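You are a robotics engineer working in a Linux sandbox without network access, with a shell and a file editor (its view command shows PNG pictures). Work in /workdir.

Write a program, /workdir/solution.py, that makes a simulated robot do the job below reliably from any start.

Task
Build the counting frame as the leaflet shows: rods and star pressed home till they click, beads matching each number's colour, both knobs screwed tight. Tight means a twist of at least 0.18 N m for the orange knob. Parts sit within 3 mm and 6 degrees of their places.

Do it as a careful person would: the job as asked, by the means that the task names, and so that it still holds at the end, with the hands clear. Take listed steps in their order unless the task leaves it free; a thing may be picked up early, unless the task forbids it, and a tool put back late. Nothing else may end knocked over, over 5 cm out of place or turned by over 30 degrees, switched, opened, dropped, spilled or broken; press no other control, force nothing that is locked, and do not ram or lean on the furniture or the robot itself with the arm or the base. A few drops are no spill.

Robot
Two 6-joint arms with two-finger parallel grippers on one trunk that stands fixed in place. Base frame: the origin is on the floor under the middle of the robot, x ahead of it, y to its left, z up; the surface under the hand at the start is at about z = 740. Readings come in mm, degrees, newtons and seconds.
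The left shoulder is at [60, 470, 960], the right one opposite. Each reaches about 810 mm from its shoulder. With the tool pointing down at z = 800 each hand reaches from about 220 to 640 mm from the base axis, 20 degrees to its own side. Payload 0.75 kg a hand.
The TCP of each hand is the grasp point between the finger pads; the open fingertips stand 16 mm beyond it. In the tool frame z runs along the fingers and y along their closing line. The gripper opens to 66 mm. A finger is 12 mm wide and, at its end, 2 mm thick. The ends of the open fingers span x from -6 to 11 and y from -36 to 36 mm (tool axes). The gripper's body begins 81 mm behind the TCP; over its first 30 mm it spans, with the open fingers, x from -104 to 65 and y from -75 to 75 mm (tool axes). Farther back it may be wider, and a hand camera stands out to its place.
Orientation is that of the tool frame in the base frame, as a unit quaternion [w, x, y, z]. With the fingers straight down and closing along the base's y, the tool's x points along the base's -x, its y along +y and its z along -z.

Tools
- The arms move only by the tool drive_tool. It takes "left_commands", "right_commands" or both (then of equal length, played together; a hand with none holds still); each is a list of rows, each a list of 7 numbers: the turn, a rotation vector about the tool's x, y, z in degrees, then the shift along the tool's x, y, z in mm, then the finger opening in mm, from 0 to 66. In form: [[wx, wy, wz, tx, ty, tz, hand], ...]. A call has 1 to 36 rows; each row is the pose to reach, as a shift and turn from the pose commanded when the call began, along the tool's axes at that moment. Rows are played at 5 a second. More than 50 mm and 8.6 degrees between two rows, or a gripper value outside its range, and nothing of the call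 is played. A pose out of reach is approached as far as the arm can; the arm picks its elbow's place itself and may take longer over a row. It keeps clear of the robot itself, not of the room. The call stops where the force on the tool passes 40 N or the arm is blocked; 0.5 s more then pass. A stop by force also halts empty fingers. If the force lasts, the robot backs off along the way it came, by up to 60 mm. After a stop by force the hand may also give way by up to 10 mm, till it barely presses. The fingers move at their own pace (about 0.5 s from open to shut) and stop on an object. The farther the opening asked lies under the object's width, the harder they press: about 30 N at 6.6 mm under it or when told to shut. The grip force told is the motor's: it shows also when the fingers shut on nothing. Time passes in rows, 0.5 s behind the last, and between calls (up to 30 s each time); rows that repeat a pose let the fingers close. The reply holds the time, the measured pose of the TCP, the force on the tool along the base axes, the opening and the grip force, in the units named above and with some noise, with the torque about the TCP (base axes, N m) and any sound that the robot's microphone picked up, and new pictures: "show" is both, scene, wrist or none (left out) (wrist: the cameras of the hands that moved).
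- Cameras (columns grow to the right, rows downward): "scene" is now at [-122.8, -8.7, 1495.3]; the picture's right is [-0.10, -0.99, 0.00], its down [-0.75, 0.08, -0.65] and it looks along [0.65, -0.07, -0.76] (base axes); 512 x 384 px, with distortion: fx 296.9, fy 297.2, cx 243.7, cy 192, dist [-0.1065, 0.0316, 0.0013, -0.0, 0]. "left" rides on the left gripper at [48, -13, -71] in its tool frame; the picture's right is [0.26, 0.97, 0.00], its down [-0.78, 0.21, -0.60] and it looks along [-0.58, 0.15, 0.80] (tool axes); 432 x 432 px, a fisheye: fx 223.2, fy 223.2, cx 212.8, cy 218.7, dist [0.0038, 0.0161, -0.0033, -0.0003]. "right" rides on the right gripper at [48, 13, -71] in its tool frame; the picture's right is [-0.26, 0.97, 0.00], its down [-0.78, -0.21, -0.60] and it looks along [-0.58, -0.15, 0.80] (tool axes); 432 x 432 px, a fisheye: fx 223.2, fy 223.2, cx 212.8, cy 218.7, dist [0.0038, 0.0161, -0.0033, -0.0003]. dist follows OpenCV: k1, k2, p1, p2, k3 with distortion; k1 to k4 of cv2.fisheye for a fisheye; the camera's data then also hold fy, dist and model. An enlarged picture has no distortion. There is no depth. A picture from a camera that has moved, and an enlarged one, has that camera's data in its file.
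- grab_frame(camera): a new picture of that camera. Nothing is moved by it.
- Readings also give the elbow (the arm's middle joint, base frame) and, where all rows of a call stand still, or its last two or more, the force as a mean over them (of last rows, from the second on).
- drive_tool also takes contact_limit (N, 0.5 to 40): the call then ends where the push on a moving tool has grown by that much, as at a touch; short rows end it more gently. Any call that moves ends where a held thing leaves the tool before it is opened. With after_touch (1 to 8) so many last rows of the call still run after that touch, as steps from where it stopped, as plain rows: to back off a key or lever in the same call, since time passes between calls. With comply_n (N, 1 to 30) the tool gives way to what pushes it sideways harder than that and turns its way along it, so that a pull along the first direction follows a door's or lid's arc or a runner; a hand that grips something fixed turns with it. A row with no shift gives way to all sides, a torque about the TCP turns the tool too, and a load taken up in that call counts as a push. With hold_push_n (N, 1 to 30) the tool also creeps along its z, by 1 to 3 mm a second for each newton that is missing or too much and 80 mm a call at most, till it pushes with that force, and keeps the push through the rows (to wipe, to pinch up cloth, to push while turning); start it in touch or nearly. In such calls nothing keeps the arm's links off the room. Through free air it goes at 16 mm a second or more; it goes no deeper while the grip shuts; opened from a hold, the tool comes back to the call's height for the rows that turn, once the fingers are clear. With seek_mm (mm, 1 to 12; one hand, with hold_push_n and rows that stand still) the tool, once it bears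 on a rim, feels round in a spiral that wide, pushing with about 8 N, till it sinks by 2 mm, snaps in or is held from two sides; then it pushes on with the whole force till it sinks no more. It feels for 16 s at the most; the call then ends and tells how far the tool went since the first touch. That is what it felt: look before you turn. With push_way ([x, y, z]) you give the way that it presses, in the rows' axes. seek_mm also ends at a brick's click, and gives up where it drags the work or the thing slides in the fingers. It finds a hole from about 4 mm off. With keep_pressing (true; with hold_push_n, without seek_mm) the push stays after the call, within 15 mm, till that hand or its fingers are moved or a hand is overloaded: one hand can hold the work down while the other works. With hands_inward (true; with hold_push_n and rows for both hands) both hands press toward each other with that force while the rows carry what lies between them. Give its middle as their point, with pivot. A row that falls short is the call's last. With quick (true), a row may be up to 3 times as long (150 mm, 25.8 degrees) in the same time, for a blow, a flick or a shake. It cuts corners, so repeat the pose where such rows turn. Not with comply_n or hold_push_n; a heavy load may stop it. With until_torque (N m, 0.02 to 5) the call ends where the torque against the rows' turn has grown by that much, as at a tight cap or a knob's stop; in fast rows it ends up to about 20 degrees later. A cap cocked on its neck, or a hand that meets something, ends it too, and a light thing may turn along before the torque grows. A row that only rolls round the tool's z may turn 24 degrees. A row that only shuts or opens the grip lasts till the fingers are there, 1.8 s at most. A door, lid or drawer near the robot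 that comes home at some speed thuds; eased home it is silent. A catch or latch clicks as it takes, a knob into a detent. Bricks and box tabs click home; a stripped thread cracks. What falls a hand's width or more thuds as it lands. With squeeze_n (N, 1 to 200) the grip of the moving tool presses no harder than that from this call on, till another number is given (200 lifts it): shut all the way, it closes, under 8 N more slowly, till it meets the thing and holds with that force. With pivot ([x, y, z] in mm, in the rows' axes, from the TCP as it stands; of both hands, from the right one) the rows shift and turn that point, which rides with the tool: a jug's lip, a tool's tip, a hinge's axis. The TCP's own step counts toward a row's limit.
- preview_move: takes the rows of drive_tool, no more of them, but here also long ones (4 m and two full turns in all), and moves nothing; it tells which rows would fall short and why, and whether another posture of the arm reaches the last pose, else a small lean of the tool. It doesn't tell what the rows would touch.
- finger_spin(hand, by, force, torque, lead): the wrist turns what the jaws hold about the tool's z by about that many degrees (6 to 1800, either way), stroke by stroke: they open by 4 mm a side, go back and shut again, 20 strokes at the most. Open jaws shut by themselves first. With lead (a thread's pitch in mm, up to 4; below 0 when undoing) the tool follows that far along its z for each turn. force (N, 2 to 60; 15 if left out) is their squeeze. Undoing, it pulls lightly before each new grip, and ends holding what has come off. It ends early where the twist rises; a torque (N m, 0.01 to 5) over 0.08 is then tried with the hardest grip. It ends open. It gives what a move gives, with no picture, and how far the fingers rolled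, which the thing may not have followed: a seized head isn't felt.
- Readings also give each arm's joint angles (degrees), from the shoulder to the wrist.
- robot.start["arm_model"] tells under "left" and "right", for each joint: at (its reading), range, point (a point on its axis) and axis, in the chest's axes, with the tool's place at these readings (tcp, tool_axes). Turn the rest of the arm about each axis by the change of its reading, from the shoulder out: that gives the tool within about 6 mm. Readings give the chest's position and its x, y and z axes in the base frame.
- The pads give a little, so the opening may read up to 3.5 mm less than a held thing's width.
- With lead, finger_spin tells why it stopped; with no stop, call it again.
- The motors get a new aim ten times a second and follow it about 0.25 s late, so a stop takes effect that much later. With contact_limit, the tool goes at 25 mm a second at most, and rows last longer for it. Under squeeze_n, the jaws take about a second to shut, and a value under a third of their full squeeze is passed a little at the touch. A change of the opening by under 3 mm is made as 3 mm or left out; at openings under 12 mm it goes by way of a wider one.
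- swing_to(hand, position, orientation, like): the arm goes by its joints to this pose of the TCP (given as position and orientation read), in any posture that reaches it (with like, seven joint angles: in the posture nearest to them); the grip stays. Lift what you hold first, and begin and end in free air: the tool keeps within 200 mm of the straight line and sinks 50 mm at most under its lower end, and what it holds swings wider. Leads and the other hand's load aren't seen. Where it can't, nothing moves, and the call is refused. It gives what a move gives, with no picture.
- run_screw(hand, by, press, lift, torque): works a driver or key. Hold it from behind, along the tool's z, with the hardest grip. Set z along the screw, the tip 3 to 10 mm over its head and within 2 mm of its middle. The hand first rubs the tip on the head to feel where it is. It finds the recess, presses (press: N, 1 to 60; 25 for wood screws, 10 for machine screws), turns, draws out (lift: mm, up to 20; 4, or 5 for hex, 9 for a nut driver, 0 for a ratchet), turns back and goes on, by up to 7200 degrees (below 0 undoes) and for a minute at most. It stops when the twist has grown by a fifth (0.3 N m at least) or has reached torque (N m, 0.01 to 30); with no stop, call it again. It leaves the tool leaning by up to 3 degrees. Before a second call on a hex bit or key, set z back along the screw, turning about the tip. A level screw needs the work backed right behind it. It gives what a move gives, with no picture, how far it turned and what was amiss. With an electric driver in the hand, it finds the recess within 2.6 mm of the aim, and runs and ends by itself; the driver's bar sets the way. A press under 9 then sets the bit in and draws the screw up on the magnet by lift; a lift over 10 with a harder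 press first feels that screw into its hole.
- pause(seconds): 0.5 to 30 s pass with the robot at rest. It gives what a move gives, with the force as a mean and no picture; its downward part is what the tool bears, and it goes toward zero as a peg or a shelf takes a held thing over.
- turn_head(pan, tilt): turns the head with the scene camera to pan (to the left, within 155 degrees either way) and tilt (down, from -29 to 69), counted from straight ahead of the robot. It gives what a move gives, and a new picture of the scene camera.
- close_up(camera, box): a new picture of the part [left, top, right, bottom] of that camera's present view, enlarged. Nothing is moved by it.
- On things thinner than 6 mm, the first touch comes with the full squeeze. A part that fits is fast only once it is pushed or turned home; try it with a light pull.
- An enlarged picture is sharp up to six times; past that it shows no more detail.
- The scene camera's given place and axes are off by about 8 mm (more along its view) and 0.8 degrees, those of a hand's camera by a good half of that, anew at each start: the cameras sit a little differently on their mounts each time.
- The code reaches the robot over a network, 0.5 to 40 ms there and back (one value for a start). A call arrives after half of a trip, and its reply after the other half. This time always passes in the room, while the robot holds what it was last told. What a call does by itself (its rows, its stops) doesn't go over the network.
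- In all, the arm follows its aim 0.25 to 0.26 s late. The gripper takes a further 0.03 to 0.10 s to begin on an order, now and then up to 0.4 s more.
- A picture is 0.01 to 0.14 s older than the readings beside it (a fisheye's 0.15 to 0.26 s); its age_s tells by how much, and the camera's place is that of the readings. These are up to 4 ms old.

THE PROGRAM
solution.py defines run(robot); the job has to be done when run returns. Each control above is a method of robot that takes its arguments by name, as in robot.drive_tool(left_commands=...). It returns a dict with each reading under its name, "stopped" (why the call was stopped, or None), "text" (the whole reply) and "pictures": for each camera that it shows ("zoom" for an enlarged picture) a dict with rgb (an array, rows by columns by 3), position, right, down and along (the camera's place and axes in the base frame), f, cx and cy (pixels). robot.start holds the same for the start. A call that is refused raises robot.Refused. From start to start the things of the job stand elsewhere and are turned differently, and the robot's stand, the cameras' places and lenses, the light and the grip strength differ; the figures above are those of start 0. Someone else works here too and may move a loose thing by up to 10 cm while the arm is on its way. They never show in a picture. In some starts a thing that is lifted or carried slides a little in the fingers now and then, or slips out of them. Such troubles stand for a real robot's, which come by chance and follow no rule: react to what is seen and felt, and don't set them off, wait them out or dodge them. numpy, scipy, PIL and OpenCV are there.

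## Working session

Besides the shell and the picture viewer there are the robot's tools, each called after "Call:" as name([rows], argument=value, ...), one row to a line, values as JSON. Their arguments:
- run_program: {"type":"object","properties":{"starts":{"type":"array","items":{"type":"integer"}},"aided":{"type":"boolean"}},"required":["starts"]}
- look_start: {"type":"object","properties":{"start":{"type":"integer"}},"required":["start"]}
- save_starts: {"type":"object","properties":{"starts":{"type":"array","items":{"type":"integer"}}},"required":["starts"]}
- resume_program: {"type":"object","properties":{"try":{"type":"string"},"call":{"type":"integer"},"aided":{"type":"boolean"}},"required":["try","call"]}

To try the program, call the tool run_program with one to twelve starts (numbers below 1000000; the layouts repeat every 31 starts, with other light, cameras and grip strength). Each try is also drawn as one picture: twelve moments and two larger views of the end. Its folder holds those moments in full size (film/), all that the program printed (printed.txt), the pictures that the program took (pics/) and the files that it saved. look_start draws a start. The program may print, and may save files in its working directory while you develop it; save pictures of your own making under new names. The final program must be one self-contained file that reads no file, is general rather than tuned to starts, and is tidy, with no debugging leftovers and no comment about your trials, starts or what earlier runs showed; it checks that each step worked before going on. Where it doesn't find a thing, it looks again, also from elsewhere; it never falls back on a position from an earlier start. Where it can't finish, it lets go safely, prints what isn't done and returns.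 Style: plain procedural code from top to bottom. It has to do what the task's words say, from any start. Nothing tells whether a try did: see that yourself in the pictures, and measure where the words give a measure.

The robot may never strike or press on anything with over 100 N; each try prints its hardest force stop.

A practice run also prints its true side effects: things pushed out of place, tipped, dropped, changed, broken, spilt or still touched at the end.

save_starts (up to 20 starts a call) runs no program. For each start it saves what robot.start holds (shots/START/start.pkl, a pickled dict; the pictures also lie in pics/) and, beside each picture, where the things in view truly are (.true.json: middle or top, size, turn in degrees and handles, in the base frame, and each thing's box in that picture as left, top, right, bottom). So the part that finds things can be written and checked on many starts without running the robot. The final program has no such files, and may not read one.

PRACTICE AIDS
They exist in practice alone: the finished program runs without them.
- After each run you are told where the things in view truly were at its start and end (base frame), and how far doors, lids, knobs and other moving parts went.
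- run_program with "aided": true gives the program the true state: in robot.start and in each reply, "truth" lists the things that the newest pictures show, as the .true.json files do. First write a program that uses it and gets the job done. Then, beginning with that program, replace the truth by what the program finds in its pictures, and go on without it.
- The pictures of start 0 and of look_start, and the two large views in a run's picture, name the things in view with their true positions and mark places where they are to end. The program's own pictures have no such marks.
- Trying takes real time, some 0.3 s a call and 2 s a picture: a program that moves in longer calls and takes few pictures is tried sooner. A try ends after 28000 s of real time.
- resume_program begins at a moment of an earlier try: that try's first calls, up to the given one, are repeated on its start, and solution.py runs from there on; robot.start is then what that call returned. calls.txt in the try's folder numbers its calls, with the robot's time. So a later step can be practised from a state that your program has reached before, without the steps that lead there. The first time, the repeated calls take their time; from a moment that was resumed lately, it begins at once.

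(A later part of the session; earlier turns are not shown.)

```bash
cd /workdir; ls; cat /tmp/m.py; cat tools/held4.py
```

```text
&1
build.sh
cal.pkl
core.py
exp
lib0.py
lv.py
mot0.py
pics
rodset.pkl
runs
shots
sight.pkl
solution.py
src
src_037b
src_041
src_045
src_old
start0
strokes.pkl
tools
view
vis0.py
x0.pkl
import sys; sys.path.insert(0,'/workdir/tools')
from held4 import *
C=cases(); print(len(C))
def new(view, load):
    shades, best = np.log(view.image + 25) * 100, (-np.inf, None)
    moves = grid(np.arange(-1.5, 1.6, 0.5), np.arange(-18, 18.1, 0.75)) @ [[0, 1, 0], load.grip[:3, 2]]
    for angle in np.arange(-20, 20.1, 0.4):
        pose = swung_grip(load, angle)
        points, tangents, _ = tip_shape(carry(inverse(pose), view.pose[:3, 3]))[0]
        tip, disc = (contrast(shades, pixels, 2 * across) for pixels, _, across in (outline_pixels(view, pose, *outline, moves) for outline in ((points, tangents), ring(UP * 63, 2.8, 24))))
        edge = np.minimum(2.5 * length(tip), 50) + np.clip(4 * (tip[..., 2] - tip[..., 0]), -50, 50)
        sides = [edge[:, side].mean(1) if side.any() else np.zeros(len(moves)) for side in (tangents[:, 2] > 0.9, tangents[:, 2] < -0.9, np.abs(tangents[:, 2]) <= 0.9)]
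        scores = (np.mean(sides, 0) + np.min(sides, 0)) / 2 + np.clip(2 * disc.mean(-1), -7, 24).mean(1) - 0.4 * length(moves) - 0.15 * abs(angle)
        best = max(best, (scores.max(), shifted(pose, moves[scores.argmax()])), key=lambda pair: pair[0])
    return best[1]
for b in evaluate(C,new): print(b)
pickle.dump([(c.run,c.n,c.new.pose,c.new.support) for c in C],open('/tmp/h4.pkl','wb'))
import sys; sys.path.insert(0,'/workdir/tools'); sys.path.insert(0,'/workdir')
from dv import *
import glob,re,os,core
def cases():
    out=[]
    for d in sorted(glob.glob('runs/04[01578]_*')+glob.glob('runs/049_*')+glob.glob('runs/05[0-9]_*')):
        r=d[5:]
        if not os.path.exists(d+'/log.txt'): continue
        F={f[0]:f for f in fits(r) if f[1]=='tip'}
        for l in open(d+'/log.txt'):
            m=re.match(r'\[(\d+) \d+s\] load rod plain support (\S+) (\d+) step \[(.*?)\]',l)
            if m and int(m[1]) in F:
                n=int(m[1]); step=np.array(m[4].split(),float); v=lv(r,n); pose=inverse(v.tool)@F[n][3]
                grip=frame(pose[:3,3]-step[:3],turn(step[3:]).T@pose[:3,:3]); v.pose=inverse(v.tool)@v.pose
                if abs(grip[2,2])>.6: out.append(Record(run=r,n=n,view=v,grip=grip,pose=pose,support=float(m[2])))
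    return out
def tipgap(a,b): return length(carry(a,-63*UP)-carry(b,-63*UP))
def evaluate(C,fn):
    bad=[]
    for c in C:
        g=fn(c.view,Record(kind='rod',grip=c.grip))
        s=fitted([c.view],'tip',g,[0.2,0.5,0.2,0.7,1,0.7],(1.5,1,1),48.0); c.new=s
        if tipgap(s.pose,c.pose)>1.5 or s.support<.6: bad.append((c.run[1:3]+':'+c.run[9:],c.n,round(c.support,2),round(float(s.support),2),round(float(tipgap(s.pose,c.pose)),1),round(float(tipgap(s.pose,c.grip)),1)))
    return bad
```

```bash
cd /workdir; cat src/j_pick.py
```

```text
# ---------------------------------------------------------------- picking up

# The height on the part at which it is pinched, how far along the fingers that lies, and its width there.
PINCH = {'rod': (48.0, 3.0, 8.0), 'rail': (1.5, 10.0, 28.0), 'knob': (3.5, 10.0, 28.0), 'star': (1.5, 11.0, 44.0),
         **dict.fromkeys(COLOURS, (2.5, 10.0, 30.0))}
SPIN_STEP = {'rail': 180, 'star': 72}
TILTS = (0, 10, 20, 30, 40, 50, -40, -50)
FINGERTIP = np.array([1.0, 0.0, 16.0])
FLIP = frame(np.zeros(3), turn([0, 180, 0]))


def hold_of(kind, spin, tilt, along=0.0, back=0.0):
    """The tool's pose in the frame of a part that it pinches."""
    height, depth, _ = PINCH[kind]
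    axes = tool_axes(spin, tilt)
    return frame([along, 0, height] - (depth + back) * axes[:, 2], axes)


def holds_of(part, tilt):
    """The ways to pinch a part with this tilt of the tool against its axis, in groups that are alike
    for what follows, each with what it costs."""
    if part.kind == 'rail':
        return [([hold_of('rail', spin, tilt, along, back)], (along / 20) ** 2 + back / 2)
                for spin in (0, 180) for along in (0, -20, 20, -50, 50) for back in (0, 4.5)]
    if part.kind == 'star':
        return [([shifted(hold_of('star', point + side, tilt), 4.0 * level(point))], 0) for point in range(0, 360, 72) for side in (90, -90)]
    if abs(part.pose[2, 2]) > 0.75:
        return [([hold_of(part.kind, spin, tilt) for spin in range(0, 360, 15)], 0)]
    return [([hold_of(part.kind, bearing(part.pose[2, :2]) + 180 * (tilt > 0), tilt)], 0)]


def best_pose(job, arm, poses, opening, cloud, rise):
    """The best of these working poses by the room in the joints and round the hand, with its mark."""
    best, boxes = (-np.inf, None), hand_boxes(opening)
    for mark, pose in sorted([(ease(arm, [pose, shifted(pose, UP * rise)]), pose) for pose in poses if pose[2, 2] < -0.5], key=lambda pair: -pair[0]):
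        if mark > best[0]:
            room = min(clearance(pose, boxes, cloud), clearance(shifted(pose, UP * 15), boxes, cloud), lowest(pose, boxes) - job.table + 4)
            best = max(best, (mark + 0.25 * min(room - 8, 0) + 2.5 * min(room - 2, 0), pose), key=lambda pair: pair[0])
    return best


def spun(target, kind):
    """The poses of a part that are as good as the target, given its symmetry."""
    return [target @ frame(np.zeros(3), yaw=spin) for spin in range(0, 360, SPIN_STEP.get(kind, 15))]


def plan_from_above(job, arm, part):
    """A plan for taking the rail or a fallen rod crosswise beside its middle, whichever way up it lies."""
    if part.kind == 'rail':
        aside, depth, opening = 26 * part.pose[:3, 0], np.abs(part.pose[2, 1:3]) @ [RADII['rail'], 6] - 4, 44.0
    else:
        aside, depth, opening = 20 * part.pose[:3, 2], 1.0, 22.0
    tools = [frame(part.pose[:3, 3] + side * aside - UP * depth, tool_axes(bearing(-side * aside) + spin, tilt)) @ frame(-FINGERTIP)
             for side in (-1, 1) for spin, tilt in ((180, 0), (0, 0), (0, 15), (0, 30))]
    mark, tool = best_pose(job, arm, tools, opening, obstacles(job, part), 45)
    return Record(mark=mark - 6, arm=arm, part=part, pose=part.pose, tool=tool, opening=opening)


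def plan_pick(job, arm, part, target, tilts):
    """The best way to take a part such that it can be brought to the target too."""
    if part.kind == 'rod' and not upright(part):
        return plan_from_above(job, arm, part)
    cloud, width, best = obstacles(job, part), PINCH[part.kind][2], Record(mark=-np.inf)
    turned = [] if upright(part) or part.kind in ('knob', 'rail') else [part.pose @ FLIP]
    for pose, tilt, gap in itertools.product([part.pose] + turned, tilts, (18.0, 9.0)):
        for group, cost in holds_of(Record(kind=part.kind, pose=pose), tilt):
            cost += min(abs(tilt), 50) / 25 + (18 - gap) / 6
            if 6 - cost > best.mark:
                mark, tool = best_pose(job, arm, [pose @ hold for hold in group], width + gap, cloud, 45)
                if mark + 3 - cost > best.mark:
                    mark += best_pose(job, arm, [goal @ group[0] for goal in spun(target, part.kind)], width + 8, cloud, 35)[0] - cost
                    if mark > best.mark:
                        best = Record(mark=mark, arm=arm, part=part, pose=pose, tool=tool, opening=width + gap)
    return best


def look_at_rod(job, arm, rod):
    """A standing or fallen rod as the hand's camera finds it near its noted place, or None."""
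    view = look(job, arm, carry(rod.pose, [[0, 0, 63], [0, 0, -10 if upright(rod) else -63]]), 24)
    if upright(rod):
        hidden, spread, poses = (-70, -25), [2, 2, 1.5, 0.7, 0.7, 0.1], [rod.pose]
        moves = grid(np.arange(-18, 18.1, 0.75), np.arange(-18, 18.1, 0.75), [-1.5, 0, 1.5])
    else:
        hidden, spread, heading = (99, 99), [2, 2, 1.5, 2, 2, 2], bearing(rod.pose[:3, 2])
        flat = rod.pose[:3, 3] - UP * 63 * abs(rod.pose[2, 2])
        poses = [lying(flat + UP * 63 * np.sin(np.radians(abs(slope))), heading + more) @ frame(np.zeros(3), turn([0, slope, 0]))
                 for more in (0, -2, 2, -4, 4, -6, 6) for slope in (0, -5, 5, -10, 10, -16, 16)]
        moves = grid(range(-18, 19, 2), range(-15, 16), [-3, 2]) @ turn(UP * heading).T
    pose, plainness = plainest_rod(view, poses, moves, hidden)
    seen = fitted([view], 'rod', pose, spread, (1.5, 1, 1), 60.0 * upright(rod), hidden)
    log('look rod plain', plainness, 'support', seen.support, seen.count, 'step', step_between(rod.pose, seen.pose))
    return seen if plainness > 0.36 and seen.support > 0.55 else None


def look_at_part(job, arm, part):
    """The part as the hand's camera finds it at or near its noted place, or None."""
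    kind, guesses = part.kind, [part.pose]
    if kind == 'rod':
        return look_at_rod(job, arm, part)
    view = look(job, arm, carry(part.pose, grid([-80, 80] if kind == 'rail' else [0], [0], [0])), RADII[kind] + 14)
    if kind == 'rail':
        spread = [6, 6, 4, 8, 8, 3]
        guesses += [shifted(part.pose, 6 * level(angle)) for angle in range(0, 360, 60)]
    elif abs(part.pose[2, 2]) > 0.75:
        spread = [6, 6, 2.5, 3, 3, 8 if kind == 'star' else 0.1]
        if kind == 'knob' and on_its_head(view, part.pose[:3, 3]) == upright(part):
            guesses = [part.pose @ FLIP]
    else:
        spread = [6, 6, 2.5, 6, 6, 12]
        guesses += [stepped(part.pose, np.array([0, 0, 0, 0, 0, angle])) for angle in (-40, -20, 20, 40, 180)]
    seen = best_of(fitted([view], kind, guess, spread, (7, 4, 2.5, 1.5, 1, 1)) for guess in guesses)
    log('look', kind, 'support', seen.support, seen.count, 'step', step_between(part.pose, seen.pose))
    return seen if seen.support > 0.45 and seen.count > 25 else None


def holding(arm):
    return arm.load is not None and abs(arm.width + 1.3 - arm.load.width) < (2.6 if arm.load.kind in ('rod', 'rail') else 7)


def swung_grip(load, angle):
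    """The grip on a load that has swung about the fingers' closing line."""
    pinch = frame(UP * PINCH[load.kind][1])
    return pinch @ frame(np.zeros(3), turn([0, angle, 0])) @ inverse(pinch) @ load.grip


def rod_in_hand(view, load):
    """The grip, swung and slid, at which a rod's tip stands out best and its upper end shows as a dark disc."""
    shades, best = np.log(view.image + 25) * 100, (-np.inf, None)
    moves = grid(np.arange(-1.5, 1.6, 0.5), np.arange(-18, 18.1, 0.75)) @ [[0, 1, 0], load.grip[:3, 2]]
    for angle in np.arange(-20, 20.1, 0.4):
        pose = swung_grip(load, angle)
        outlines = tip_shape(carry(inverse(pose), view.pose[:3, 3]))[0][:2], ring(UP * 63, 2.8, 24)
        tip, disc = (contrast(shades, pixels, 2 * across) for pixels, _, across in (outline_pixels(view, pose, *outline, moves) for outline in outlines))
        scores = np.minimum(2.5 * length(tip), 100).mean(1) + np.clip(2 * disc.mean(-1), -7, 24).mean(1) - 0.4 * length(moves) - 0.15 * abs(angle)
        best = max(best, (scores.max(), shifted(pose, moves[scores.argmax()])), key=lambda pair: pair[0])
    return best[1]


def look_at_held_rod(job, arm):
    """Measures how a rod sits in the hand. Its tip hardly shows against wood, so it is held over the dark platform."""
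    load = arm.load
    poses = [goal @ inverse(load.grip) for goal in spun(frame([120, arm.sign * 110, PLATFORM_TOP + 93]), 'rod')]
    travel(job, arm, max(poses, key=lambda pose: ease(arm, [pose]) + 2 * pose[1, 1]))
    ends = [carry(swung_grip(load, angle), UP * height) for angle, height in ((0, 70), (-20, -63), (20, -63))]
    view = look(job, arm, carry(arm.tool, ends), 14)
    view.pose = inverse(arm.tool) @ view.pose
    seen = fitted([view], 'tip', rod_in_hand(view, load), [0.2, 0.5, 0.2, 0.7, 1, 0.7], (1.5, 1, 1), PINCH['rod'][0])
    log('load rod plain support', seen.support, seen.count, 'step', step_between(load.grip, seen.pose), 'pinch', carry(inverse(seen.pose), UP * 3))
    if not holding(arm) or seen.support < 0.4:
        raise Mishap('the rod is not seen in the hand')
    load.grip = seen.pose


def look_at_load(job, arm):
    """Measures how any other part sits in the hand, where it may have slid or swung. Gives the view, in the tool's frame."""
    load, kind, fits = arm.load, arm.load.kind, []
    view = look(job, arm, carry(arm.tool @ load.grip, grid([-125, -75, 75, 125] if kind == 'rail' else [0], [0], [0])), RADII[kind] + 12)
    view.pose = inverse(arm.tool) @ view.pose
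    for angle, slide in itertools.product((0, 5, -5, 10, -10, 18, -18), (0, 6, -6)):
        seen = fitted([view], kind, shifted(swung_grip(load, angle), UP * slide), [4, 1.5, 4, 1, 3, 3 if kind in SPIN_STEP else 1], (5, 3, 2, 1.5, 1, 1))
        fits.append((seen, 0.005 * abs(angle) + 0.01 * abs(slide)))
        if fits[0][0].support > 0.55:
            break
    seen = max(fits, key=lambda pair: pair[0].support - pair[1])[0]
    log('load', kind, 'support', seen.support, seen.count, len(fits), 'step', step_between(load.grip, seen.pose), 'grip', seen.pose[:3, 3])
    if not holding(arm) or seen.count < 15:
        raise Mishap(f'the {kind} is not seen in the hand')
    load.grip = seen.pose
    return view


def grasp(arm, part, pose):
    """Shuts the fingers on a part, with the tool at about this pose, and makes sure that they hold it."""
    opening = arm.opening
    set_grip(arm, SHUT)
    grip = inverse(arm.tool) @ part.pose
    width = np.abs(grip[1, 1:3]) @ [2 * RADII['rail'], HEIGHTS['rail']] if part.kind == 'rail' else PINCH[part.kind][2]
    arm.load = Record(kind=part.kind, grip=shifted(grip, [0, (inverse(pose) @ part.pose - grip)[1, 3], 0]), width=width, tries=0)
    log('grip', arm.width, width, step_between(pose, arm.tool), arm.reply[arm.side + '_grasp_force'])
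    if not holding(arm):
        let_go(arm, opening, 0.0)
        line(arm, arm.tool @ frame(-45 * UP), speed=10.0)
        raise Mishap(f'the fingers missed the {part.kind}')


def pick(job, plan):
    """Takes a part and lifts it. Tells whether it did: a part that lies otherwise than noted needs a new plan."""
    arm, kind = plan.arm, plan.part.kind
    log('PICK', kind, arm.side, plan.mark, plan.opening, joints_for(arm, plan.tool), 'tilt', np.degrees(np.arccos(min(-plan.tool[2, 2], 1))), plan.pose[:3, 3])
    make_way(job, arm)
    travel(job, arm, shifted(plan.tool, UP * 45), plan.opening)
    seen = look_at_part(job, arm, Record(kind=kind, pose=plan.pose))
    if seen is None:
        job.phantoms.append(plan.part)
        raise Mishap(f'the {kind} is not where it was')
    if length(step_between(plan.pose, seen.pose)[3:]) > (7 if kind == 'rail' else 15):
        plan.part.pose = seen.pose
        return False
    pose = seen.pose @ inverse(plan.pose) @ plan.tool
    settle(arm, pose, UP * PINCH[kind][1], 0.7 if kind == 'knob' else 1.8, rise=35.0)
    if kind == 'rod' and not upright(seen):
        line(arm, shifted(arm.tool, -7 * UP), speed=2.0)
    grasp(arm, seen, pose)
    job.loose = [other for other in job.loose if other is not plan.part]
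    lift(arm, 42.0)
    return True


def put_down(job, arm, place):
    """Sets the held part down at a pose on the table or, where the grip doesn't allow that, as it hangs."""
    load = arm.load
    mark, pose = best_pose(job, arm, [goal @ inverse(load.grip) for goal in spun(place, load.kind)], arm.width + 10, obstacles(job), 35)
    if mark < -30:
        pose = frame(place[:3, 3], tool_axes(bearing(place[:3, 3] - arm.shoulder), 10))
        pose = shifted(pose, UP * (job.table + 1 - lowest(pose, hand_boxes(arm.width, load))))
    travel(job, arm, shifted(pose, UP * 35))
    line(arm, shifted(pose, UP * 10), shifted(pose, -UP), speed=4.0)
    job.loose.append(Record(kind=load.kind, pose=frame((arm.tool @ load.grip)[:3, 3], (pose @ load.grip)[:3, :3]), support=1.0))
    let_go(arm, PINCH[load.kind][2] + 12)


def move_part(job, plan, place):
    if pick(job, plan):
        look_at_load(job, plan.arm)
        put_down(job, plan.arm, place)


def resting_places(job, part, arm, standing):
    """Free places on the table from which this arm takes a part easily, upright or on its side."""
    cloud, places = np.vstack([obstacles(job, part), job.lane]), []
    for spot in grid(range(250, 520, 30), range(-330, 331, 30), [job.table]):
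        heading = bearing(spot - arm.shoulder)
        for yaw in (heading, 90) if part.kind == 'rail' else (heading,):
            place = frame(spot + UP * HEIGHTS[part.kind] / 2, yaw=yaw) if standing else lying(spot + UP * RADII[part.kind], yaw + 90 * arm.sign)
            body = placed(place, BALLS[part.kind][::3])
            if 330 - 40 * (yaw == 90) < length(spot[:2] - arm.shoulder[:2]) < 550 and body[:, 0].min() > PLATFORM_EDGE + 45:
                places += [place] * bool(np.min(length(body[:, None, :2] - cloud[:, :2]) - cloud[:, 3]) > 32)
    return places


def plan_relay(job, part, target):
    """A plan for laying a part elsewhere or another way up, such that it can then be brought to the target."""
    last, first = nearest_arm(job, target[:3, 3]), nearest_arm(job, part.pose[:3, 3])
    best, spot, cloud = Record(mark=-np.inf), None, obstacles(job, part)
    for standing in [True] if part.kind == 'rail' else [True, False]:
        places = resting_places(job, part, last if standing else first, standing)
        places.sort(key=lambda place: abs(length(place[:2, 3] - first.shoulder[:2]) - 480))
        if standing:
            holds = [hold for group, _ in holds_of(Record(kind=part.kind, pose=np.eye(4)), 0) for hold in group]
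            places = (place for place in places if best_pose(job, last, [place @ hold for hold in holds], PINCH[part.kind][2] + 18, cloud, 45)[0] > 2)
        for place in itertools.islice(places, 5):
            plan = plan_pick(job, first, part, place, TILTS if standing else (90, 60, 120, 135, -90, -60, -135))
            if plan.mark > best.mark:
                best, spot = plan, place
        if best.mark > -6:
            break
    return best, spot


def hand_over(job, giver):
    """Passes the rail or a rod in the air to the other hand, which takes it squarely from the far side. Gives that arm."""
    taker, kind = other_arm(job, giver), giver.load.kind
    grip = giver.load.grip @ FLIP if inverse(giver.load.grip)[2, 3] > 0 else giver.load.grip
    if kind == 'rail':
        leans, spins, along = (50, 70, 90), (0, 180), 0 if abs(grip[0, 3]) > 20 else -np.copysign(26, inverse(grip)[0, 3])
    else:
        leans, spins, along = (20, 35), range(0, 360, 30), 0
    poses = [frame([360, 0, job.table + height], turn([taker.sign * -lean, 0, 0]) @ turn(UP * spin))
             for height in (320, 450) for lean in leans for spin in spins]
    pose, hold = max(itertools.product(poses, [hold_of(kind, spin, 0, along) for spin in spins]),
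                     key=lambda pair: ease(giver, [pair[0] @ inverse(grip)]) + ease(taker, [pair[0] @ pair[1]]))
    log('HAND OVER', giver.side, pose[:3, 3], pose[:3, 2], joints_for(giver, pose @ inverse(grip)), joints_for(taker, pose @ hold))
    retire(job, taker)
    travel(job, giver, pose @ inverse(grip))
    job.loose.append(Record(kind=kind, pose=giver.tool @ grip))
    travel(job, taker, giver.tool @ grip @ hold @ frame(-60 * UP), PINCH[kind][2] + 22)
    seen = look_at_part(job, taker, job.loose.pop())
    if seen is None:
        raise Mishap(f'the {kind} is not seen in the hand')
    line(taker, seen.pose @ hold, speed=6.0)
    grasp(taker, seen, seen.pose @ hold)
    let_go(giver, PINCH[kind][2] + 22, 0.0)
    line(giver, giver.tool @ frame(-70 * UP), speed=10.0)
    retire(job, giver)
    return taker


def held_right(job, arm):
    """Whether a rod is held by its end, and the rail squarely from its peg's side."""
    if arm.load.kind == 'rail':
        return abs(arm.load.grip[1, 1]) > 0.95 and peg_shows(look_at_load(job, arm), arm.load.grip)
    return arm.load.kind != 'rod' or abs(inverse(arm.load.grip)[2, 3]) > 34


def fetch(job, kind, target):
    """Takes a part of this kind such that it can be brought to the target, by way of the table if need be. Gives the arm."""
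    for _ in range(8):
        parts = [part for part in job.loose if part.kind == kind]
        if not parts:
            raise Mishap(f'no loose {kind} is to be seen')
        plans = [plan_pick(job, arm, part, target, (0,) if kind == 'knob' else TILTS)
                 for part in parts for arm in (job.left, job.right) if length(part.pose[:2, 3] - arm.shoulder[:2]) < 780]
        plan = max(plans + [Record(mark=-np.inf)], key=lambda plan: plan.mark)
        relay, spot = plan_relay(job, min(parts, key=lambda part: part.pose[0, 3]), target) if plan.mark < -2 and kind != 'rod' else (plan, None)
        if kind == 'rail' and max(plan.mark, relay.mark) < -12:
            plan = max([plan] + [plan_from_above(job, arm, parts[0]) for arm in (job.left, job.right)], key=lambda plan: plan.mark)
        log('plans', kind, plan.mark, relay.mark, None if spot is None else spot[:3, 3])
        if max(plan.mark, relay.mark) < -25:
            job.phantoms += parts
            raise Mishap(f'no hand can take the {kind} as it lies')
        if relay.mark - 4 > plan.mark:
            move_part(job, relay, spot)
        elif pick(job, plan):
            return plan.arm
    raise Mishap(f'the {kind} could not be taken')
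```

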